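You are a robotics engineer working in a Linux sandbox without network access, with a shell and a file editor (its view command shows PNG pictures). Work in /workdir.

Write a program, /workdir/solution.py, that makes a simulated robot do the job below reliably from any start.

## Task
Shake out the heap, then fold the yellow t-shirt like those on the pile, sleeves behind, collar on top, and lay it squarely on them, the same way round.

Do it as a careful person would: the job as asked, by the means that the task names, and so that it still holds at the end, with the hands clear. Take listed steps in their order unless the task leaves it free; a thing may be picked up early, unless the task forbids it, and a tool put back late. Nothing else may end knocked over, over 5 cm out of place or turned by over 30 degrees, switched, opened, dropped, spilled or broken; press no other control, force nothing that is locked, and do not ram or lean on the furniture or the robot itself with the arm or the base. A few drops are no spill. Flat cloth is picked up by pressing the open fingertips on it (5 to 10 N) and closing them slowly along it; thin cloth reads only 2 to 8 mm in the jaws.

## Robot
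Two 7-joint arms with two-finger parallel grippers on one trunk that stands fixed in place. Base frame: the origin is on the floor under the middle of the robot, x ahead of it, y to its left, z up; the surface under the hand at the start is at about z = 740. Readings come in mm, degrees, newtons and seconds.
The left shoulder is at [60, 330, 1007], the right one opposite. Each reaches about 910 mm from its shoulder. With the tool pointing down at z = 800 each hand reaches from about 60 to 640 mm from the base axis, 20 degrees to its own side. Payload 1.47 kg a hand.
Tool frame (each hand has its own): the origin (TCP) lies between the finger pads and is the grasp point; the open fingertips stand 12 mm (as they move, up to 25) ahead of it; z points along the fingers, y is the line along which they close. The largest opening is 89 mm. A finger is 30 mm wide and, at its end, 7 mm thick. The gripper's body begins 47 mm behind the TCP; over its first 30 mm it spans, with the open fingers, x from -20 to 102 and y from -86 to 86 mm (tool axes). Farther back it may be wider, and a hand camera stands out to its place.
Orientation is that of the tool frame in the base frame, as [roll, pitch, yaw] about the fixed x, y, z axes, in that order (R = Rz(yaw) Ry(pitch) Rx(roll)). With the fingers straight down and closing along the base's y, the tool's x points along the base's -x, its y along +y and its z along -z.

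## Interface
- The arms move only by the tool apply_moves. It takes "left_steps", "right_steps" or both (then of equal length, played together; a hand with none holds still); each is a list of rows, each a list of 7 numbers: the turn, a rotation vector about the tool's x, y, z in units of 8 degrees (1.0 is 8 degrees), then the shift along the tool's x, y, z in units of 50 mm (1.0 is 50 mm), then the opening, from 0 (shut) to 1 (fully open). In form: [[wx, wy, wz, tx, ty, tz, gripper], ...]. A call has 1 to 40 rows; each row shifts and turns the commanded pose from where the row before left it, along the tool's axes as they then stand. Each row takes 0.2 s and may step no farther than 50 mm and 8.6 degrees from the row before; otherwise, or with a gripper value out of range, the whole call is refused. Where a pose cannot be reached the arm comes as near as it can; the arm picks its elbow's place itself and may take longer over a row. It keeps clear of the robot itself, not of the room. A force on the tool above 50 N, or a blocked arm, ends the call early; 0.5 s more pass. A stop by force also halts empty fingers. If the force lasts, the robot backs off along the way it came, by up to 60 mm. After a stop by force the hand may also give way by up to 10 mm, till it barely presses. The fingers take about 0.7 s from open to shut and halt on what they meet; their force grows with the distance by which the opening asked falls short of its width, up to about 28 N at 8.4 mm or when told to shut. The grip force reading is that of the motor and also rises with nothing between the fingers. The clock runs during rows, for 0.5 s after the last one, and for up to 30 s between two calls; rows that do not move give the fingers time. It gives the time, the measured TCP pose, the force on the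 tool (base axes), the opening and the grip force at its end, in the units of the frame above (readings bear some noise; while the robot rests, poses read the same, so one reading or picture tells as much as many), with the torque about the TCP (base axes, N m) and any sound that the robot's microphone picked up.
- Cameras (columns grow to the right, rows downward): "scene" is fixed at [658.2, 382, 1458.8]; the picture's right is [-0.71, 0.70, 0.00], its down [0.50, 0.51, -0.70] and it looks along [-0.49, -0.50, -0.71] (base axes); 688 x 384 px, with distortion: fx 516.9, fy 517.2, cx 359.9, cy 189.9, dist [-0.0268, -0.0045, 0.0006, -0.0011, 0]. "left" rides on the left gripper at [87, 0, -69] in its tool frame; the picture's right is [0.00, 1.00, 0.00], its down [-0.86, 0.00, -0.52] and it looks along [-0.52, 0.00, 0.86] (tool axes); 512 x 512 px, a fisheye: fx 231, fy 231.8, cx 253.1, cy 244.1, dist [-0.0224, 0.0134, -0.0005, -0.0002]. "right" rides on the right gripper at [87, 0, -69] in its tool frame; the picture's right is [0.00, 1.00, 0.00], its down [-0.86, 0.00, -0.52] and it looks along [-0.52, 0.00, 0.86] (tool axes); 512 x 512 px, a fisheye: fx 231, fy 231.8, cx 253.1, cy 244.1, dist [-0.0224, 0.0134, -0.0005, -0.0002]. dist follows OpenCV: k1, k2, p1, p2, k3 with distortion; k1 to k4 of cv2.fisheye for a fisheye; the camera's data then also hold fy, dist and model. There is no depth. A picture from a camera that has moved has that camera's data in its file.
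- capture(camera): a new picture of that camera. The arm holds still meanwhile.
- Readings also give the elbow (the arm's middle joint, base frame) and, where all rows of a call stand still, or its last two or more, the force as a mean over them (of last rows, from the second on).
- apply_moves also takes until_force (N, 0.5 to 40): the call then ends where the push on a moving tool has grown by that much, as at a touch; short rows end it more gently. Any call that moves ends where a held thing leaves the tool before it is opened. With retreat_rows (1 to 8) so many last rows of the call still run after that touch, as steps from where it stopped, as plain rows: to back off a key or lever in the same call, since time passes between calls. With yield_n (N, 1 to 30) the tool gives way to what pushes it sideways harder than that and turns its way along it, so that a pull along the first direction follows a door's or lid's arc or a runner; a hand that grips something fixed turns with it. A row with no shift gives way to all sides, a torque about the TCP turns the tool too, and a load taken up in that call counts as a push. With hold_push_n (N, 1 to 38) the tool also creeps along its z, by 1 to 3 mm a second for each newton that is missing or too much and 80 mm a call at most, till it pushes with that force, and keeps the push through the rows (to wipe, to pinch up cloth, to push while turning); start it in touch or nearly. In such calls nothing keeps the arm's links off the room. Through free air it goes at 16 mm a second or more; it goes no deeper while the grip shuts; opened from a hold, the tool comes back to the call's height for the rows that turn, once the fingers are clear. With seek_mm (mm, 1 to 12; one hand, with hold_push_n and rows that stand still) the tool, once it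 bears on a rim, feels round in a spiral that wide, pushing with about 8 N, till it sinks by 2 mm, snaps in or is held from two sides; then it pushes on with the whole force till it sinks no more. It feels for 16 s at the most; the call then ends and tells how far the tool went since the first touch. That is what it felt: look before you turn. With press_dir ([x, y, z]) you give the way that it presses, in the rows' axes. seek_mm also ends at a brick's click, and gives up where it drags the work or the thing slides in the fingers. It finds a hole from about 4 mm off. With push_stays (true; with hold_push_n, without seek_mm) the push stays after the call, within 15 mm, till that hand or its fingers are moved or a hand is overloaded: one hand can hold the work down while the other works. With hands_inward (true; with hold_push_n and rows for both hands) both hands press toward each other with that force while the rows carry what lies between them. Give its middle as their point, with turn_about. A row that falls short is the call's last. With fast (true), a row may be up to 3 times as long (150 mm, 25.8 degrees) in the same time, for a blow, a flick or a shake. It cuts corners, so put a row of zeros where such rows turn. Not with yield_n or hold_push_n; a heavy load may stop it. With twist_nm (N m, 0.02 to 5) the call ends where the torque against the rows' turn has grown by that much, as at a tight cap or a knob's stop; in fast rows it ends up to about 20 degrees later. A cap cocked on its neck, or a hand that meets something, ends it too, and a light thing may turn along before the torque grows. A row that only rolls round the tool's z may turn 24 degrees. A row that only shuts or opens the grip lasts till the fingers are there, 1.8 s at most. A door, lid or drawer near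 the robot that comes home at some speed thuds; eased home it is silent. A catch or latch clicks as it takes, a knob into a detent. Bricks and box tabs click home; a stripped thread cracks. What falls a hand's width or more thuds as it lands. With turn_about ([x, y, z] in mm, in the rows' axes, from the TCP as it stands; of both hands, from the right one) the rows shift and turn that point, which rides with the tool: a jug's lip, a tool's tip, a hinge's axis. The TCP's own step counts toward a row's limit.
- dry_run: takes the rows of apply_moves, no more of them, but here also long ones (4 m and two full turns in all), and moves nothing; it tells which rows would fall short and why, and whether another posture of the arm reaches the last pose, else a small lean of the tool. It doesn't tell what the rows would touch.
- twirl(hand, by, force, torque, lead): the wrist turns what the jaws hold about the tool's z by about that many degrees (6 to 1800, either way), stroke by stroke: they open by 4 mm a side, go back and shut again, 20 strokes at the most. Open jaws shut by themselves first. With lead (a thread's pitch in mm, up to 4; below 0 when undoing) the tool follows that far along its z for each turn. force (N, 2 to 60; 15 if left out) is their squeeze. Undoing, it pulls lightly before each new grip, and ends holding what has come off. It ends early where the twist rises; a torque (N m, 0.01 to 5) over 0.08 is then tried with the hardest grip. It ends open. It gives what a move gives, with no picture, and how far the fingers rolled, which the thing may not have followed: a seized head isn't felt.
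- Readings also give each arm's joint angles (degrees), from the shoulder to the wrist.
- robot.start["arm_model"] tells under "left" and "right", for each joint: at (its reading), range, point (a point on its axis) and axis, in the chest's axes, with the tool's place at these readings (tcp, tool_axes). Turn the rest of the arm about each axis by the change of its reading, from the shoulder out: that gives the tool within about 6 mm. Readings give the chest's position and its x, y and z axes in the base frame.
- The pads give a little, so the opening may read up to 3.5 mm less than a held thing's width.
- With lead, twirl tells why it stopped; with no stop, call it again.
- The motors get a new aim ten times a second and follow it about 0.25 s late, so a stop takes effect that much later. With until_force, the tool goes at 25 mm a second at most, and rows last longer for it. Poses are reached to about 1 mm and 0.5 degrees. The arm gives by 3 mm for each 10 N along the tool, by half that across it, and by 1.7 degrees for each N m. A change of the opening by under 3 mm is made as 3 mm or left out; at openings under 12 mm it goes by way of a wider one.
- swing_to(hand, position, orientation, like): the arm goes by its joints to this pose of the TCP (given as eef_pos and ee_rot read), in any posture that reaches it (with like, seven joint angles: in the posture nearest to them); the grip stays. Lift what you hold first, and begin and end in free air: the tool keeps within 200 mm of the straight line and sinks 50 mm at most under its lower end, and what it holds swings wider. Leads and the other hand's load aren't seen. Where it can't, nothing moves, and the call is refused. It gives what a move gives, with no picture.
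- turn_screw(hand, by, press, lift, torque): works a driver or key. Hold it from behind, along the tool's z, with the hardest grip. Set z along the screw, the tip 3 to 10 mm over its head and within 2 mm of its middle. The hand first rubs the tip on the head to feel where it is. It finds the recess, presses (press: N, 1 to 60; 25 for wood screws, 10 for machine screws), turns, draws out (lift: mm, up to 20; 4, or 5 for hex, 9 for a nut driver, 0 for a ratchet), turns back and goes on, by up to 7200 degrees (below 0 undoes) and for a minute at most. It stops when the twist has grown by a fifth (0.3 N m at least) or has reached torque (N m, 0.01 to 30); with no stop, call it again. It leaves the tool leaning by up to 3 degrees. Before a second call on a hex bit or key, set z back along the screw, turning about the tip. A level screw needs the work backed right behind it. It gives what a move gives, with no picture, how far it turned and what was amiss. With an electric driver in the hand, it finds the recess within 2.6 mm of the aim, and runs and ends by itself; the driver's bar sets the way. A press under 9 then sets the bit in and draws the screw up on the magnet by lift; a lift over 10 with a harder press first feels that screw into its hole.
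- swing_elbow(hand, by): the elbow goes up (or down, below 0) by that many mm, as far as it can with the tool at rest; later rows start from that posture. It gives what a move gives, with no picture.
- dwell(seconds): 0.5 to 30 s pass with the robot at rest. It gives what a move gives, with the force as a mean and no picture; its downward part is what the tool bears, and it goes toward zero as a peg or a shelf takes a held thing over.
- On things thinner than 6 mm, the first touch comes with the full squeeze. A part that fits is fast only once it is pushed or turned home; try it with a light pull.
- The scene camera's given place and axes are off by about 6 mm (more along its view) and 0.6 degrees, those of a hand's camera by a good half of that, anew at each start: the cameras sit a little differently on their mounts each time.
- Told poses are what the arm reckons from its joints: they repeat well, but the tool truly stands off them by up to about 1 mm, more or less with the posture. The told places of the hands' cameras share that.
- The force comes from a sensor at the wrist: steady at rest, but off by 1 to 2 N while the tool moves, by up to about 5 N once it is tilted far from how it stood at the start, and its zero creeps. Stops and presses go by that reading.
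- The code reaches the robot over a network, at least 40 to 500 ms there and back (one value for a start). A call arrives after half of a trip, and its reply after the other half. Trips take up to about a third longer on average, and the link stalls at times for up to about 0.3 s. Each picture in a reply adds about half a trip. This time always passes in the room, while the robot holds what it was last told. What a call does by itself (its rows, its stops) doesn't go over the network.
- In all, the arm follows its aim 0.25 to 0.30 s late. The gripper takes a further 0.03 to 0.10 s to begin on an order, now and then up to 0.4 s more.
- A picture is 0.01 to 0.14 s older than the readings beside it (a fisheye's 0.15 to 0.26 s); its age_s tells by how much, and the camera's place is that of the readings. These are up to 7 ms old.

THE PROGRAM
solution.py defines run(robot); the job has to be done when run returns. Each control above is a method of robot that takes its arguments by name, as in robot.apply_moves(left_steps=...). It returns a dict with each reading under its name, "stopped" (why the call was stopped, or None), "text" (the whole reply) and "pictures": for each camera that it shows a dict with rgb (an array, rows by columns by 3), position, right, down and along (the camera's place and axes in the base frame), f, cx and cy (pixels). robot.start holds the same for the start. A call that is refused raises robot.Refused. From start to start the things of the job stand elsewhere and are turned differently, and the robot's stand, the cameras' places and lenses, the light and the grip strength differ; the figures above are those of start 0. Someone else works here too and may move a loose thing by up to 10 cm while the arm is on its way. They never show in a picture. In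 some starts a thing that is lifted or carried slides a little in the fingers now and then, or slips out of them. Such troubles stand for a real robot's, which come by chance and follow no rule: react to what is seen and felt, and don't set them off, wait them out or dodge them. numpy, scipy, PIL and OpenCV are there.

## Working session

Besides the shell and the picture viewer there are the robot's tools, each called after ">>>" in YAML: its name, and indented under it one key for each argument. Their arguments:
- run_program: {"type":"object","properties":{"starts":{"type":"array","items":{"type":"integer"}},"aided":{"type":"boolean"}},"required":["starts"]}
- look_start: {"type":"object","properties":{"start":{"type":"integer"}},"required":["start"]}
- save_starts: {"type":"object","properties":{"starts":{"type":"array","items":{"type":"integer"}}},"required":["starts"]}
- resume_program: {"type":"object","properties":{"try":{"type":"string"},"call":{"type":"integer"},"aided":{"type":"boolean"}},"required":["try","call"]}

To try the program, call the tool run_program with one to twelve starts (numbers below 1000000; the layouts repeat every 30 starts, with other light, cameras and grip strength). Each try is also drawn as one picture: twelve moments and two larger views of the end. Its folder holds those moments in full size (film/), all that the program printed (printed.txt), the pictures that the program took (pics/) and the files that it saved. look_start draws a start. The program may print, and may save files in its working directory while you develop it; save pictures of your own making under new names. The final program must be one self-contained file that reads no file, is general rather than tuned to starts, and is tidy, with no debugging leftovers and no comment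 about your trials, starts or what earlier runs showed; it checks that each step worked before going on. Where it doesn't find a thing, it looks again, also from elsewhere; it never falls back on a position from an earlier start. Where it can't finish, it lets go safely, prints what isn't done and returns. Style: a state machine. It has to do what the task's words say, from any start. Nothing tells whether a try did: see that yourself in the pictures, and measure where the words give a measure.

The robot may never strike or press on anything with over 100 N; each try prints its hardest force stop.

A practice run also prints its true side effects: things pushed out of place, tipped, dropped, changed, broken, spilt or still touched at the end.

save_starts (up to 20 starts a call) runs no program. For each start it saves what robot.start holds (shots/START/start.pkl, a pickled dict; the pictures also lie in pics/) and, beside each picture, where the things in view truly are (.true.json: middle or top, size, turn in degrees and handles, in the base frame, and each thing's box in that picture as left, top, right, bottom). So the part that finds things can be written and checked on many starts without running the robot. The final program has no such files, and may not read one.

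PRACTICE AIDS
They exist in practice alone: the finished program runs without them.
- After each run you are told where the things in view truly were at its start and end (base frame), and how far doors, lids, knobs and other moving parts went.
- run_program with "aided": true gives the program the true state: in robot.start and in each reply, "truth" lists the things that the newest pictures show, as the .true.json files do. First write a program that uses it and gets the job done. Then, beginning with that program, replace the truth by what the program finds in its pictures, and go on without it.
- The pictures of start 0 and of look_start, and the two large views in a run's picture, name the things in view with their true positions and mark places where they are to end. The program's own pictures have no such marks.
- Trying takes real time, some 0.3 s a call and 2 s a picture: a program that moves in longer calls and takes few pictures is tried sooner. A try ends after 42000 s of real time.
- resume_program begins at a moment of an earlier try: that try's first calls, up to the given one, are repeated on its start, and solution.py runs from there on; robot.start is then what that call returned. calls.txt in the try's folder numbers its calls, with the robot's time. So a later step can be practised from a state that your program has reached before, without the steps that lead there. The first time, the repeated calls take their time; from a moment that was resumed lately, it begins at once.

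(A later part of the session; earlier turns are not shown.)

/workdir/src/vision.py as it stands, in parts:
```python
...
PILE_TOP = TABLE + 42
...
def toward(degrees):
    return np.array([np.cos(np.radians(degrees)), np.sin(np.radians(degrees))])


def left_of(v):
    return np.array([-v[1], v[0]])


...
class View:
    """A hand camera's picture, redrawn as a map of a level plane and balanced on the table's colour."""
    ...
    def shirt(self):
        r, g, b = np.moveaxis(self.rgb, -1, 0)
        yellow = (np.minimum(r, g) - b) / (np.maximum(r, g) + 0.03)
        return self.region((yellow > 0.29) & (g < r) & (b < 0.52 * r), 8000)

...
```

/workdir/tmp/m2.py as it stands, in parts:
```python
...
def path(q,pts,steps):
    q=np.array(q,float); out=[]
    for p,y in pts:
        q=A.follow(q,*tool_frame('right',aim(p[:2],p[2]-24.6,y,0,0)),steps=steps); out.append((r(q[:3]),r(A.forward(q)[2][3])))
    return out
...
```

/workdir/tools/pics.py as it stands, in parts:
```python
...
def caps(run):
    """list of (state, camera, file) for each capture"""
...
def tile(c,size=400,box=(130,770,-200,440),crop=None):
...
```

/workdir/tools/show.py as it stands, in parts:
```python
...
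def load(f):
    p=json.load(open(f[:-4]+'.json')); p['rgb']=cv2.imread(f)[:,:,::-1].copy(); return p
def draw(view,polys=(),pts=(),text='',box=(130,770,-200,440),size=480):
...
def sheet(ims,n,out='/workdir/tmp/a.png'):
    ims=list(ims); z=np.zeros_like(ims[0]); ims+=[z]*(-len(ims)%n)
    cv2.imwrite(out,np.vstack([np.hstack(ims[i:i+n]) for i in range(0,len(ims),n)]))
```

>>> run_program:
  starts: [31,41,48,53,36,33,35,50,37,40,51,44]
  aided: true

```text
start 31: the program ran to its end; ended at 138 s after 59 calls; force stops 0; side effects: none; picture: runs/015_start31/film.png
truly, at the start (base frame, mm): yellow t-shirt middle [396.0, 76.0, 772.0], its own corners (two of the hem, then the upper outer ends) [[317.0, 72.0, 741.0], [389.0, 80.0, 741.0], [445.0, -22.0, 741.0], [341.0, 153.0, 741.0]], the middle of its top edge [480.0, 54.0, 745.0], 21% lying open; folded green t-shirt middle [393.0, -307.0, 771.0], turned -96.0 degrees; folded blue t-shirt middle [403.0, -310.0, 750.0], turned -99.0 degrees; red towel middle [630.0, -296.0, 765.0], its own corners [[577.0, -316.0, 744.0], [630.0, -410.0, 743.0], [625.0, -278.0, 816.0], [676.0, -128.0, 741.0]], 20% lying open; bamboo tray middle [373.0, 487.0, 751.0], turned -90.0 degrees; stone caddy middle [624.0, 357.0, 751.0], turned -90.0 degrees
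truly, at the end (base frame, mm): yellow t-shirt middle [384.0, -303.0, 796.0], its own corners (two of the hem, then the upper outer ends) [[491.0, -241.0, 787.0], [435.0, -381.0, 795.0], [443.0, -292.0, 805.0], [467.0, -316.0, 793.0]], the middle of its top edge [490.0, -329.0, 783.0], 29% lying open; folded green t-shirt middle [388.0, -307.0, 771.0], turned -96.0 degrees; folded blue t-shirt middle [398.0, -310.0, 750.0], turned -99.0 degrees; red towel middle [630.0, -296.0, 764.0], its own corners [[577.0, -316.0, 744.0], [630.0, -410.0, 743.0], [638.0, -286.0, 825.0], [677.0, -128.0, 741.0]], 20% lying open
sta so spr spr fs sta ins RESULT off [-4, -1] turn 2 size [227, 221] pile [219, 181]

start 41: the program ran to its end; ended at 140 s after 59 calls; force stops 0; side effects: none; picture: runs/015_start41/film.png
truly, at the start (base frame, mm): yellow t-shirt middle [396.0, 76.0, 772.0], its own corners (two of the hem, then the upper outer ends) [[317.0, 72.0, 741.0], [389.0, 80.0, 741.0], [445.0, -22.0, 741.0], [341.0, 153.0, 741.0]], the middle of its top edge [480.0, 54.0, 745.0], 21% lying open; folded green t-shirt middle [392.0, -305.0, 771.0], turned -85.0 degrees; folded blue t-shirt middle [404.0, -298.0, 750.0], turned -88.0 degrees; red towel middle [630.0, -296.0, 765.0], its own corners [[577.0, -316.0, 744.0], [630.0, -410.0, 743.0], [625.0, -278.0, 816.0], [676.0, -128.0, 741.0]], 20% lying open; stone caddy middle [624.0, 357.0, 751.0], turned -90.0 degrees; bamboo tray middle [373.0, 487.0, 751.0], turned -90.0 degrees; green soap bar middle [578.0, 497.0, 754.0], turned -82.0 degrees
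truly, at the end (base frame, mm): yellow t-shirt middle [391.0, -309.0, 794.0], its own corners (two of the hem, then the upper outer ends) [[488.0, -226.0, 791.0], [463.0, -381.0, 802.0], [446.0, -291.0, 786.0], [464.0, -287.0, 789.0]], the middle of its top edge [495.0, -289.0, 784.0], 31% lying open; folded green t-shirt middle [388.0, -306.0, 771.0], turned -86.0 degrees; folded blue t-shirt middle [400.0, -299.0, 750.0], turned -88.0 degrees; red towel middle [630.0, -296.0, 764.0], its own corners [[577.0, -316.0, 744.0], [630.0, -410.0, 743.0], [638.0, -285.0, 825.0], [677.0, -128.0, 741.0]], 20% lying open
sta so spr spr fs sta ins RESULT off [3, -4] turn 2 size [229, 233] pile [219, 182]

start 48: the program ran to its end; ended at 139 s after 59 calls; force stops 0; side effects: none; picture: runs/015_start48/film.png
truly, at the start (base frame, mm): yellow t-shirt middle [396.0, 76.0, 772.0], its own corners (two of the hem, then the upper outer ends) [[317.0, 72.0, 741.0], [389.0, 80.0, 741.0], [445.0, -22.0, 741.0], [341.0, 153.0, 741.0]], the middle of its top edge [480.0, 54.0, 745.0], 21% lying open; bamboo tray middle [373.0, 487.0, 751.0], turned -90.0 degrees; stone caddy middle [624.0, 357.0, 751.0], turned -90.0 degrees; green soap bar middle [578.0, 497.0, 754.0], turned -82.0 degrees; wooden pot brush middle [663.0, 492.0, 774.0], turned -90.0 degrees; sink stopper middle [583.0, 587.0, 757.0], turned -90.0 degrees; steel pourer middle [728.0, 437.0, 761.0], turned -90.0 degrees; amber soap bottle middle [668.0, 577.0, 787.0], turned -90.0 degrees
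truly, at the end (base frame, mm): yellow t-shirt middle [364.0, 61.0, 747.0], its own corners (two of the hem, then the upper outer ends) [[310.0, 317.0, 742.0], [474.0, 229.0, 742.0], [455.0, -128.0, 743.0], [503.0, 50.0, 749.0]], the middle of its top edge [321.0, -123.0, 746.0], 56% lying open; folded green t-shirt middle [360.0, -386.0, 771.0], turned -89.0 degrees; folded blue t-shirt middle [370.0, -382.0, 750.0], turned -92.0 degrees; red towel middle [630.0, -296.0, 765.0], its own corners [[577.0, -316.0, 744.0], [630.0, -410.0, 743.0], [625.0, -278.0, 816.0], [676.0, -128.0, 741.0]], 20% lying open
sta so spr spr fs sta rec so so TIME

start 53: the program ran to its end; ended at 130 s after 53 calls; force stops 0; side effects: kid tee is still touched; picture: runs/015_start53/film.png
truly, at the start (base frame, mm): yellow t-shirt middle [396.0, 76.0, 772.0], its own corners (two of the hem, then the upper outer ends) [[317.0, 72.0, 741.0], [389.0, 80.0, 741.0], [445.0, -22.0, 741.0], [341.0, 153.0, 741.0]], the middle of its top edge [480.0, 54.0, 745.0], 21% lying open; folded green t-shirt middle [384.0, -231.0, 771.0], turned -86.0 degrees; folded blue t-shirt middle [396.0, -224.0, 750.0], turned -88.0 degrees; red towel middle [629.0, -296.0, 765.0], its own corners [[577.0, -316.0, 744.0], [630.0, -410.0, 743.0], [625.0, -278.0, 816.0], [676.0, -129.0, 741.0]], 20% lying open; stone caddy middle [625.0, 357.0, 751.0], turned -90.0 degrees; bamboo tray middle [373.0, 487.0, 751.0], turned -90.0 degrees; green soap bar middle [578.0, 497.0, 754.0], turned -82.0 degrees
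truly, at the end (base frame, mm): yellow t-shirt middle [538.0, -210.0, 924.0], its own corners (two of the hem, then the upper outer ends) [[515.0, -162.0, 823.0], [533.0, -264.0, 832.0], [555.0, -182.0, 869.0], [515.0, -210.0, 853.0]], the middle of its top edge [561.0, -224.0, 809.0], 11% lying open; red towel middle [629.0, -296.0, 765.0], its own corners [[577.0, -316.0, 744.0], [630.0, -410.0, 743.0], [625.0, -278.0, 816.0], [676.0, -129.0, 741.0]], 20% lying open; folded green t-shirt middle [384.0, -231.0, 771.0], turned -86.0 degrees; folded blue t-shirt middle [396.0, -224.0, 750.0], turned -88.0 degrees
truly, parts that move: brown starter box lid flap turns from 90 (shut) to 0 (open) degrees: 0 at the start, 0 to 0 on the way, 0 at the end
sta so spr spr fs sta rec rec

start 36: the program ran to its end; ended at 141 s after 59 calls; force stops 0; side effects: none; picture: runs/015_start36/film.png
truly, at the start (base frame, mm): yellow t-shirt middle [396.0, 76.0, 772.0], its own corners (two of the hem, then the upper outer ends) [[317.0, 72.0, 741.0], [389.0, 80.0, 741.0], [445.0, -22.0, 741.0], [341.0, 153.0, 741.0]], the middle of its top edge [480.0, 54.0, 745.0], 21% lying open; folded green t-shirt middle [401.0, -277.0, 771.0], turned -102.0 degrees; folded blue t-shirt middle [411.0, -278.0, 750.0], turned -105.0 degrees; bamboo tray middle [373.0, 487.0, 751.0], turned -90.0 degrees; stone caddy middle [625.0, 357.0, 751.0], turned -90.0 degrees
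truly, at the end (base frame, mm): yellow t-shirt middle [382.0, 87.0, 765.0], its own corners (two of the hem, then the upper outer ends) [[393.0, 131.0, 745.0], [395.0, 55.0, 742.0], [406.0, 85.0, 806.0], [465.0, 120.0, 763.0]], the middle of its top edge [305.0, 102.0, 797.0], 20% lying open; folded green t-shirt middle [401.0, -277.0, 771.0], turned -102.0 degrees; folded blue t-shirt middle [411.0, -278.0, 750.0], turned -105.0 degrees; red towel middle [629.0, -296.0, 765.0], its own corners [[577.0, -316.0, 744.0], [630.0, -410.0, 743.0], [625.0, -278.0, 816.0], [676.0, -129.0, 741.0]], 20% lying open
truly, parts that move: brown starter box lid flap turns from 90 (shut) to 0 (open) degrees: 0 at the start, 0 to 0 on the way, 0 at the end
sta so spr spr fs sta rec so rec so TIME

start 33: the program ran to its end; ended at 138 s after 61 calls; force stops 1, the hardest at 55 N; side effects: none; picture: runs/015_start33/film.png
truly, at the start (base frame, mm): yellow t-shirt middle [396.0, 76.0, 772.0], its own corners (two of the hem, then the upper outer ends) [[317.0, 72.0, 741.0], [389.0, 80.0, 741.0], [445.0, -22.0, 741.0], [341.0, 153.0, 741.0]], the middle of its top edge [480.0, 54.0, 745.0], 21% lying open; folded green t-shirt middle [401.0, -233.0, 771.0], turned -99.0 degrees; folded blue t-shirt middle [411.0, -236.0, 750.0], turned -102.0 degrees; red towel middle [629.0, -296.0, 765.0], its own corners [[577.0, -316.0, 744.0], [630.0, -410.0, 743.0], [625.0, -278.0, 816.0], [676.0, -129.0, 741.0]], 20% lying open
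truly, at the end (base frame, mm): yellow t-shirt middle [401.0, -231.0, 797.0], its own corners (two of the hem, then the upper outer ends) [[463.0, -230.0, 789.0], [463.0, -300.0, 789.0], [467.0, -214.0, 796.0], [446.0, -271.0, 802.0]], the middle of its top edge [514.0, -242.0, 781.0], 29% lying open; folded green t-shirt middle [397.0, -232.0, 771.0], turned -99.0 degrees; folded blue t-shirt middle [407.0, -235.0, 750.0], turned -102.0 degrees; red towel middle [630.0, -296.0, 764.0], its own corners [[577.0, -316.0, 744.0], [630.0, -410.0, 743.0], [638.0, -285.0, 825.0], [676.0, -129.0, 741.0]], 20% lying open
truly, parts that move: brown starter box lid flap turns from 90 (shut) to 0 (open) degrees: 0 at the start, 0 to 0 on the way, 0 at the end
sta so spr spr fs sta ins RESULT off [9, 1] turn 1 size [225, 208] pile [217, 181]

start 35: the program ran to its end; ended at 138 s after 58 calls; force stops 0; side effects: none; picture: runs/015_start35/film.png
truly, at the start (base frame, mm): yellow t-shirt middle [396.0, 76.0, 772.0], its own corners (two of the hem, then the upper outer ends) [[317.0, 72.0, 741.0], [389.0, 80.0, 741.0], [445.0, -22.0, 741.0], [341.0, 153.0, 741.0]], the middle of its top edge [480.0, 54.0, 745.0], 21% lying open; folded green t-shirt middle [364.0, -243.0, 771.0], turned -106.0 degrees; folded blue t-shirt middle [373.0, -242.0, 750.0], turned -109.0 degrees; bamboo tray middle [373.0, 487.0, 751.0], turned -90.0 degrees
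truly, at the end (base frame, mm): yellow t-shirt middle [360.0, -247.0, 794.0], its own corners (two of the hem, then the upper outer ends) [[480.0, -177.0, 782.0], [425.0, -312.0, 787.0], [416.0, -247.0, 805.0], [416.0, -274.0, 800.0]], the middle of its top edge [463.0, -280.0, 783.0], 31% lying open; folded green t-shirt middle [361.0, -242.0, 771.0], turned -106.0 degrees; folded blue t-shirt middle [371.0, -241.0, 750.0], turned -109.0 degrees; red towel middle [630.0, -296.0, 765.0], its own corners [[577.0, -316.0, 744.0], [630.0, -410.0, 743.0], [625.0, -278.0, 816.0], [676.0, -128.0, 741.0]], 20% lying open
truly, parts that move: brown starter box lid flap turns from 90 (shut) to 0 (open) degrees: 0 at the start, 0 to 0 on the way, 0 at the end
sta so spr spr fs sta ins RESULT off [0, -6] turn 5 size [228, 221] pile [216, 179]

start 50: the program ran to its end; ended at 139 s after 58 calls; force stops 0; side effects: none; picture: runs/015_start50/film.png
truly, at the start (base frame, mm): yellow t-shirt middle [396.0, 76.0, 772.0], its own corners (two of the hem, then the upper outer ends) [[317.0, 72.0, 741.0], [389.0, 80.0, 741.0], [445.0, -22.0, 741.0], [341.0, 153.0, 741.0]], the middle of its top edge [480.0, 54.0, 745.0], 21% lying open; folded green t-shirt middle [351.0, -287.0, 771.0], turned -98.0 degrees; folded blue t-shirt middle [361.0, -291.0, 750.0], turned -101.0 degrees; bamboo tray middle [373.0, 487.0, 751.0], turned -90.0 degrees; stone caddy middle [625.0, 357.0, 751.0], turned -90.0 degrees; green soap bar middle [578.0, 497.0, 754.0], turned -82.0 degrees
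truly, at the end (base frame, mm): yellow t-shirt middle [342.0, -285.0, 795.0], its own corners (two of the hem, then the upper outer ends) [[449.0, -246.0, 792.0], [432.0, -378.0, 799.0], [396.0, -277.0, 787.0], [402.0, -313.0, 794.0]], the middle of its top edge [444.0, -303.0, 789.0], 29% lying open; folded green t-shirt middle [348.0, -287.0, 771.0], turned -98.0 degrees; folded blue t-shirt middle [358.0, -291.0, 750.0], turned -101.0 degrees; red towel middle [629.0, -296.0, 765.0], its own corners [[577.0, -316.0, 744.0], [630.0, -410.0, 743.0], [625.0, -278.0, 816.0], [676.0, -129.0, 741.0]], 20% lying open
sta so spr spr fs sta ins RESULT off [-4, -1] turn 0 size [223, 224] pile [219, 180]

start 37: the program ran to its end; ended at 166 s after 60 calls; force stops 0; side effects: none; picture: runs/015_start37/film.png
truly, at the start (base frame, mm): yellow t-shirt middle [396.0, 76.0, 772.0], its own corners (two of the hem, then the upper outer ends) [[317.0, 72.0, 741.0], [389.0, 80.0, 741.0], [445.0, -22.0, 741.0], [341.0, 153.0, 741.0]], the middle of its top edge [480.0, 54.0, 745.0], 21% lying open; folded green t-shirt middle [339.0, -279.0, 771.0], turned -82.0 degrees; bamboo tray middle [373.0, 487.0, 751.0], turned -90.0 degrees; folded blue t-shirt middle [350.0, -268.0, 750.0], turned -84.0 degrees; stone caddy middle [624.0, 357.0, 751.0], turned -90.0 degrees; green soap bar middle [578.0, 497.0, 754.0], turned -82.0 degrees
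truly, at the end (base frame, mm): yellow t-shirt middle [340.0, -262.0, 796.0], its own corners (two of the hem, then the upper outer ends) [[417.0, -186.0, 791.0], [423.0, -309.0, 793.0], [369.0, -226.0, 811.0], [422.0, -240.0, 787.0]], the middle of its top edge [446.0, -251.0, 781.0], 29% lying open; folded green t-shirt middle [335.0, -279.0, 771.0], turned -82.0 degrees; folded blue t-shirt middle [347.0, -268.0, 750.0], turned -84.0 degrees
truly, parts that move: brown starter box lid flap turns from 90 (shut) to 0 (open) degrees: 0 at the start, 0 to 0 on the way, 0 at the end
sta so spr spr fs sta ins RESULT off [7, 14] turn 2 size [223, 209] pile [212, 177]

start 40: the program ran to its end; ended at 167 s after 61 calls; force stops 1, the hardest at 70 N; side effects: none; picture: runs/015_start40/film.png
truly, at the start (base frame, mm): yellow t-shirt middle [390.0, 58.0, 772.0], its own corners (two of the hem, then the upper outer ends) [[469.0, 62.0, 741.0], [397.0, 54.0, 741.0], [341.0, 156.0, 741.0], [445.0, -19.0, 741.0]], the middle of its top edge [306.0, 80.0, 745.0], 21% lying open; stone caddy middle [625.0, 357.0, 751.0], turned -90.0 degrees; bamboo tray middle [373.0, 487.0, 751.0], turned -90.0 degrees; green soap bar middle [578.0, 497.0, 754.0], turned -82.0 degrees; wooden pot brush middle [663.0, 492.0, 774.0], turned -90.0 degrees; sink stopper middle [583.0, 587.0, 757.0], turned -90.0 degrees; steel pourer middle [728.0, 437.0, 761.0], turned -90.0 degrees; amber soap bottle middle [668.0, 577.0, 787.0], turned -90.0 degrees
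truly, at the end (base frame, mm): yellow t-shirt middle [346.0, 143.0, 773.0], its own corners (two of the hem, then the upper outer ends) [[284.0, 107.0, 747.0], [379.0, 119.0, 742.0], [376.0, 196.0, 756.0], [366.0, 178.0, 744.0]], the middle of its top edge [410.0, 86.0, 745.0], 19% lying open; folded green t-shirt middle [360.0, -394.0, 771.0], turned -93.0 degrees; folded blue t-shirt middle [370.0, -393.0, 750.0], turned -95.0 degrees; red towel middle [630.0, -296.0, 764.0], its own corners [[577.0, -316.0, 744.0], [630.0, -410.0, 743.0], [639.0, -285.0, 825.0], [676.0, -129.0, 741.0]], 20% lying open
sta so spr tr fs sta rec TIME

start 51: the program ran to its end; ended at 164 s after 68 calls; force stops 0; side effects: none; picture: runs/015_start51/film.png
truly, at the start (base frame, mm): yellow t-shirt middle [390.0, 58.0, 772.0], its own corners (two of the hem, then the upper outer ends) [[469.0, 63.0, 741.0], [397.0, 54.0, 741.0], [341.0, 156.0, 741.0], [445.0, -19.0, 741.0]], the middle of its top edge [306.0, 80.0, 745.0], 21% lying open; folded green t-shirt middle [393.0, -357.0, 771.0], turned -68.0 degrees; folded blue t-shirt middle [401.0, -349.0, 750.0], turned -71.0 degrees; red towel middle [630.0, -296.0, 765.0], its own corners [[577.0, -316.0, 744.0], [630.0, -410.0, 743.0], [625.0, -278.0, 816.0], [676.0, -128.0, 741.0]], 20% lying open; stone caddy middle [624.0, 357.0, 751.0], turned -90.0 degrees; bamboo tray middle [373.0, 487.0, 751.0], turned -90.0 degrees
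truly, at the end (base frame, mm): yellow t-shirt middle [384.0, -365.0, 796.0], its own corners (two of the hem, then the upper outer ends) [[443.0, -256.0, 785.0], [462.0, -373.0, 785.0], [436.0, -338.0, 810.0], [460.0, -343.0, 788.0]], the middle of its top edge [497.0, -340.0, 783.0], 30% lying open; folded green t-shirt middle [388.0, -359.0, 771.0], turned -68.0 degrees; folded blue t-shirt middle [397.0, -351.0, 750.0], turned -71.0 degrees; red towel middle [630.0, -296.0, 764.0], its own corners [[577.0, -316.0, 744.0], [630.0, -410.0, 743.0], [639.0, -286.0, 825.0], [677.0, -128.0, 741.0]], 20% lying open
sta so spr tr fs sta ins RESULT off [-7, -7] turn 6 size [242, 208] pile [221, 184]

start 44: the program ran to its end; ended at 167 s after 62 calls; force stops 0; side effects: kid tee is still touched; picture: runs/015_start44/film.png
truly, at the start (base frame, mm): yellow t-shirt middle [390.0, 58.0, 772.0], its own corners (two of the hem, then the upper outer ends) [[469.0, 63.0, 741.0], [397.0, 54.0, 741.0], [341.0, 156.0, 741.0], [445.0, -19.0, 741.0]], the middle of its top edge [306.0, 80.0, 745.0], 21% lying open; folded green t-shirt middle [379.0, -296.0, 771.0], turned -102.0 degrees; folded blue t-shirt middle [389.0, -297.0, 750.0], turned -104.0 degrees; bamboo tray middle [373.0, 487.0, 751.0], turned -90.0 degrees; stone caddy middle [624.0, 357.0, 751.0], turned -90.0 degrees
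truly, at the end (base frame, mm): yellow t-shirt middle [488.0, 45.0, 1032.0], its own corners (two of the hem, then the upper outer ends) [[487.0, 285.0, 1059.0], [474.0, 206.0, 915.0], [459.0, -93.0, 922.0], [518.0, 17.0, 926.0]], the middle of its top edge [506.0, -159.0, 1122.0], 24% lying open; folded green t-shirt middle [379.0, -296.0, 771.0], turned -102.0 degrees; folded blue t-shirt middle [389.0, -297.0, 750.0], turned -104.0 degrees; stone caddy middle [624.0, 357.0, 751.0], turned -90.0 degrees; red towel middle [630.0, -296.0, 764.0], its own corners [[577.0, -316.0, 744.0], [630.0, -410.0, 743.0], [639.0, -284.0, 825.0], [677.0, -128.0, 741.0]], 20% lying open
sta so spr tr fs sta rec so TIME
```

```bash
cd /workdir; for n in 48 53 36 33 40 44; do echo "#### $n"; awk '/== stack/{f=1} f' runs/015_start$n/log.txt | grep -v "^     T" | cut -c1-190 | head -16; done
```

```text
#### 48
== stack
44 cap right
   MARGIN [-15, 102, 41] (4, 9, 10, [456, 111, 946, 26], [456, 100, 917, 20])  
MISHAP the arms have no room for a move
== recover
45 ap3 t=112.4 l[392,109,1156] F[0,0,0] g32.5|r[420,-200,1125] F[0,0,0] g31.6 e[16,-316,1301] j[0,-18,16] m[192,99,72]  
46 ap2 t=113.7 l[392,109,1170] F[0,0,0] g19.3|r[420,-200,1139] F[0,0,0] g19.6 e[19,-316,1302] j[0,-18,16] m[192,99,72]  
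== survey
47 ap1 t=114.5 l[390,110,1160] F[0,0,0] g32.5|r[420,-200,1125] F[0,0,0] g31.6 e[17,-316,1301] j[0,-18,16] m[194,99,72]  
48 cap left
   box [461, 79] 0 [436, 182] fill 89
   fit 241 area 704 [277, 191, 238] front True hem False [[7, 0, 0, 0], [0, 0, 3, 4]] folds [([207, -36], 9), ([1, 191], 169)]
== shake_out
49 ap8 t=117.8 l[261,156,771] F[0,1,1] g32.5|r[670,15,770] F[0,1,0] g31.6 e[323,-220,1094] j[19,64,21] m[181,102,9]  
50 ap8 t=120.1 l[272,145,769] F[-1,2,9] g2.5|r[658,18,768] F[1,0,6] g2.0 e[319,-222,1106] j[19,61,21] m[252,192,11]  
51 ap10 t=122.9 l[480,278,1157] F[0,0,-1] g2.5|r[481,-130,1156] F[0,0,-1] g1.7 e[110,-307,1299] j[10,1,16] m[198,108,15]  
#### 53
== stack
45 cap right
   MARGIN [-4, 102, 35] (6, 9, 10, [424, 132, 878, 26], [424, 106, 845, 20])  
46 ap6 t=111.6 l[425,165,772] F[0,0,3] g48.7|r[423,26,772] F[0,0,1] g49.3 e[247,-216,1209] j[24,38,29] m[-4,102,35]  
   MARGIN [-4, 199, 31] (3, 9, 10, [424, 132, 878, 26], [424, 106, 845, 20])  
47 ap11 t=120.5 l[428,165,773] F[0,-1,7] g8.4|r[426,26,772] F[-1,0,7] g7.5 e[248,-216,1208] j[25,38,29] m[-4,199,31]  
   MARGIN [9, 120, 32] (1, 9, 9, [427, 146, 901, 26], [429, 122, 845, 26])  
48 ap8 t=123.0 l[429,173,982] F[0,0,0] g7.2|r[424,13,993] F[0,1,0] g7.2 e[119,-295,1297] j[-2,4,46] m[9,120,32]  
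snap
49 cap scene
50 ap9 t=126.5 l[530,-128,1030] F[0,0,0] g7.2|r[544,-286,1040] F[0,0,0] g7.2 e[119,-329,1299] j[-19,1,23] m[36,85,19]  
snap
51 cap scene
   MARGIN [-4, 88, -36] (15, 9, 10, [288, -195, 922, 26], [290, -222, 889, 20])  (15, 'left', [211, -21, -142, 135, 41, -3, -62])
MISHAP the arms have no room for a move
== recover
#### 36
== stack
45 cap right
   MARGIN [-21, 102, 26] (7, 9, 5, [435, 157, 880, 26], [452, 117, 893, 40])  
MISHAP the arms have no room for a move
== recover
46 ap3 t=116.8 l[390,110,1159] F[0,0,0] g32.1|r[420,-200,1125] F[0,0,0] g32.1 e[17,-316,1301] j[1,-18,15] m[194,98,72]  
47 ap2 t=118.5 l[390,110,1174] F[0,0,0] g19.2|r[420,-200,1138] F[0,0,0] g20.0 e[19,-316,1302] j[0,-18,15] m[194,98,72]  
== survey
48 ap1 t=119.9 l[389,110,1161] F[0,0,0] g32.3|r[420,-200,1124] F[0,0,0] g32.1 e[17,-316,1301] j[1,-18,16] m[194,98,72]  
49 cap left
   box [446, 99] -2 [420, 179] fill 90
   fit 397 area 679 [227, 27, 269] front True hem False [[0, 0, 0, 1], [4, 0, 10, 10]] folds [([-45, 22], 1), ([58, 145], 116)]
== shake_out
50 ap8 t=123.4 l[256,176,771] F[0,0,0] g32.1|r[643,24,769] F[0,1,2] g32.1 e[315,-222,1117] j[19,59,21] m[182,102,8]  
51 ap8 t=125.7 l[268,165,768] F[-1,1,6] g0.0|r[632,28,768] F[1,0,5] g2.4 e[310,-224,1128] j[19,56,22] m[250,191,8]  
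52 ap3 t=127.0 l[262,173,768] F[0,1,4] g32.3|r[631,28,768] F[0,0,6] g2.4 e[310,-224,1128] j[19,56,22] m[260,191,8]  
#### 33
== stack
47 cap right
   MARGIN [11, 100, 40] (4, 3, 9, [471, 186, 925, 38], [448, 117, 909, 26])  
48 ap6 t=112.5 l[450,163,774] F[0,0,1] g48.2|r[446,26,775] F[0,0,0] g48.2 e[231,-242,1235] j[21,31,25] m[11,100,40]  
   MARGIN [11, 173, 40] (3, 3, 9, [471, 186, 856, 38], [448, 117, 840, 26])  
49 ap11 t=120.7 l[452,161,772] F[0,1,7] g7.6|r[448,27,770] F[-1,0,7] g7.9 e[234,-241,1232] j[21,32,24] m[11,173,40]  
50 ap8 t=123.0 l[451,170,988] F[0,0,1] g7.2|r[447,18,990] F[0,1,0] g7.6 e[124,-296,1296] j[1,5,39] m[22,119,40]  
snap
51 cap scene
52 ap12 t=126.3 l[567,-179,1036] F[0,-1,1] g7.2|r[548,-329,1039] F[0,1,0] g7.6 e[116,-336,1299] j[-19,1,14] m[60,79,54]  
snap
53 cap scene
   MARGIN [8, 81, 12] (15, 3, 9, [349, -134, 900, 38], [321, -198, 884, 26])  
54 ap15 t=130.1 l[325,-153,818] F[2,0,5] g7.6|r[307,-291,817] F[2,0,4] g7.9 e[-37,-278,1284] j[-14,-30,31] m[8,81,12]  
   MARGIN [4, 136, 12] (3, 3, 9, [337, -132, 914, 38], [317, -195, 894, 26])  
55 ap3 t=133.0 l[312,-151,829] F[0,0,0] g26.3|r[296,-289,828] F[0,0,0] g26.6 e[-34,-277,1284] j[-15,-29,31] m[4,136,12]  
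#### 40
== stack
53 cap right
   MARGIN [-8, 102, 38] (4, 9, 10, [447, 133, 946, 26], [447, 108, 917, 20])  
54 ap6 t=143.8 l[445,175,768] F[-1,0,0] g48.7|r[447,31,772] F[-1,-1,0] g49.2 e[253,-215,1203] j[24,40,28] m[-8,102,38]  
   MARGIN [-8, 200, 38] (3, 9, 10, [447, 133, 877, 26], [447, 108, 848, 20])  
55 ap11 t=153.0 l[447,173,769] F[-2,0,10] g7.7|r[450,30,772] F[-2,0,7] g8.4 e[253,-215,1202] j[24,40,28] m[-8,200,38]  
   MARGIN [4, 140, 37] (1, 9, 9, [448, 148, 908, 26], [449, 127, 856, 26])  
56 ap5 t=154.7 l[447,178,907] F[0,0,0] g0.0|r[449,23,912] F[0,0,0] g7.9 e[191,-271,1268] j[11,20,37] m[4,140,37] stopped in row 4 (left hand): the held thing left  
MISHAP the cloth slipped out of a hand
== recover
   MARGIN [10, 144, 39] (3, 9, 9, [448, 161, 1019, 26], [448, 117, 975, 26])  
57 ap3 t=156.4 l[447,178,907] F[0,0,0] g31.9|r[450,23,912] F[0,-1,0] g7.9 e[192,-271,1267] j[12,20,37] m[10,144,39]  
58 ap16 t=160.8 l[400,380,1174] F[0,0,0] g31.9|r[320,90,834] F[0,0,0] g7.9 e[172,-251,1271] j[22,19,38] m[64,144,43]  
59 ap2 t=162.2 l[400,380,1188] F[0,0,0] g19.9|r[320,90,849] F[0,0,0] g19.9 e[165,-255,1275] j[21,17,39] m[233,161,60]  
== survey
60 ap5 t=164.8 l[390,112,1160] F[-1,0,0] g31.7|r[420,-199,1124] F[0,0,0] g32.4 e[11,-299,1299] j[-10,-20,24] m[194,109,55]  
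#### 44
== stack
53 cap right
   MARGIN [-22, 101, 40] (5, 9, 6, [440, 93, 912, 26], [421, 58, 932, 40])  
MISHAP the arms have no room for a move
== recover
54 ap3 t=147.8 l[390,110,1159] F[0,0,0] g31.7|r[419,-200,1123] F[0,0,0] g32.0 e[16,-318,1301] j[2,-18,15] m[189,97,72]  
55 ap2 t=149.3 l[390,110,1173] F[0,0,0] g19.5|r[419,-200,1136] F[0,0,0] g20.1 e[19,-318,1302] j[2,-18,15] m[189,97,72]  
== survey
56 ap1 t=151.0 l[390,110,1160] F[0,0,0] g31.7|r[419,-203,1125] F[0,0,0] g32.0 e[16,-319,1301] j[2,-18,14] m[194,97,72]  
57 cap left
   box [449, 63] -2 [425, 162] fill 91
   fit 362 area 624 [228, 142, 273] front True hem False [[3, 0, 10, 9], [0, 0, 0, 0]] folds [([88, 91], 88), None]
== shake_out
58 ap8 t=155.3 l[248,136,771] F[0,0,1] g31.7|r[652,19,772] F[0,0,0] g32.0 e[316,-222,1114] j[19,59,20] m[176,101,10]  
59 ap8 t=157.9 l[260,125,768] F[0,2,7] g1.7|r[640,23,769] F[0,0,6] g2.0 e[312,-225,1125] j[19,57,20] m[235,192,12]  
60 ap10 t=161.6 l[481,271,1156] F[0,0,0] g1.3|r[480,-122,1154] F[0,0,0] g1.7 e[113,-305,1299] j[12,1,15] m[183,110,16]  
```

```bash
cd /workdir; cat > tmp/v5.py <<'E'
import sys; sys.path.insert(0,'/workdir/tools')
from pics import *
b=sys.argv[1]; ims=[]; S=int(sys.argv[4]) if len(sys.argv)>4 else 250
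def crop(f,S):
    im=cv2.imread(f); h=cv2.cvtColor(im,cv2.COLOR_BGR2HSV); m=ndimage.binary_opening((h[...,0]>14)&(h[...,0]<28)&(h[...,1]>175),iterations=2)
    l,k=ndimage.label(m)
    if not k: return cv2.resize(im,(S,S))
    m=l==1+np.argmax(np.bincount(l.ravel())[1:]); y,x=np.nonzero(m); R=int(max(np.ptp(y),np.ptp(x))*.6+14); cx,cy=(x.min()+x.max())//2,(y.min()+y.max())//2
    im=cv2.copyMakeBorder(im,R,R,R,R,0)[cy:cy+2*R,cx:cx+2*R]; return cv2.resize(cv2.convertScaleAbs(im,alpha=1.5),(S,S),interpolation=cv2.INTER_CUBIC)
for n in eval(sys.argv[2]):
    C=caps(f'/workdir/runs/{b}_start{n}')
    i=[k for k,c in enumerate(C) if c[0]=='stack']
    if not i: continue
    row=[tile(C[i[0]-4 if 0 else i[0]-3],S,box=(190,710,-160,360)),tile(C[i[0]-1],S,box=(190,710,-160,360))]
    row+=[crop(c[2],S) for c in C[i[0]:] if c[1]=='scene'][:3]
    ins=[c for c in C if c[0]=='inspect' and c[1]!='scene']
    if ins:
        v=View(load(ins[-1][2]),PILE_TOP+14); y=v.shirt().centre
        T=json.loads(re.findall(r'TRUTH (.*)',open(f'/workdir/runs/{b}_start{n}/log.txt').read())[-1]); g=[t for t in T if 'green' in t['name']]
        P=[]
        if g: a=toward(g[0]['yaw']+90); P=[(np.array(g[0]['centre'][:2])+np.array([(1,1),(1,-1),(-1,-1),(-1,1)])*(114.5,94.5)@np.array([a,left_of(a)]),(255,0,0))]
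        row.append(np.ascontiguousarray(draw(v,P,text=str(n),box=(y[0]-160,y[0]+160,y[1]-160,y[1]+160),size=S)))
    row=[cv2.resize(t,(S,S)) for t in row]; row+=[np.zeros((S,S,3),'u1')]*(6-len(row)); ims+=row
sheet(ims,6,'/workdir/tmp/%s.png'%sys.argv[3])
E
python tmp/v5.py 015 "(31,41,33,35)" a 330; python tmp/v5.py 015 "(50,37,51,53)" b 330
```

```text
(no output)
```

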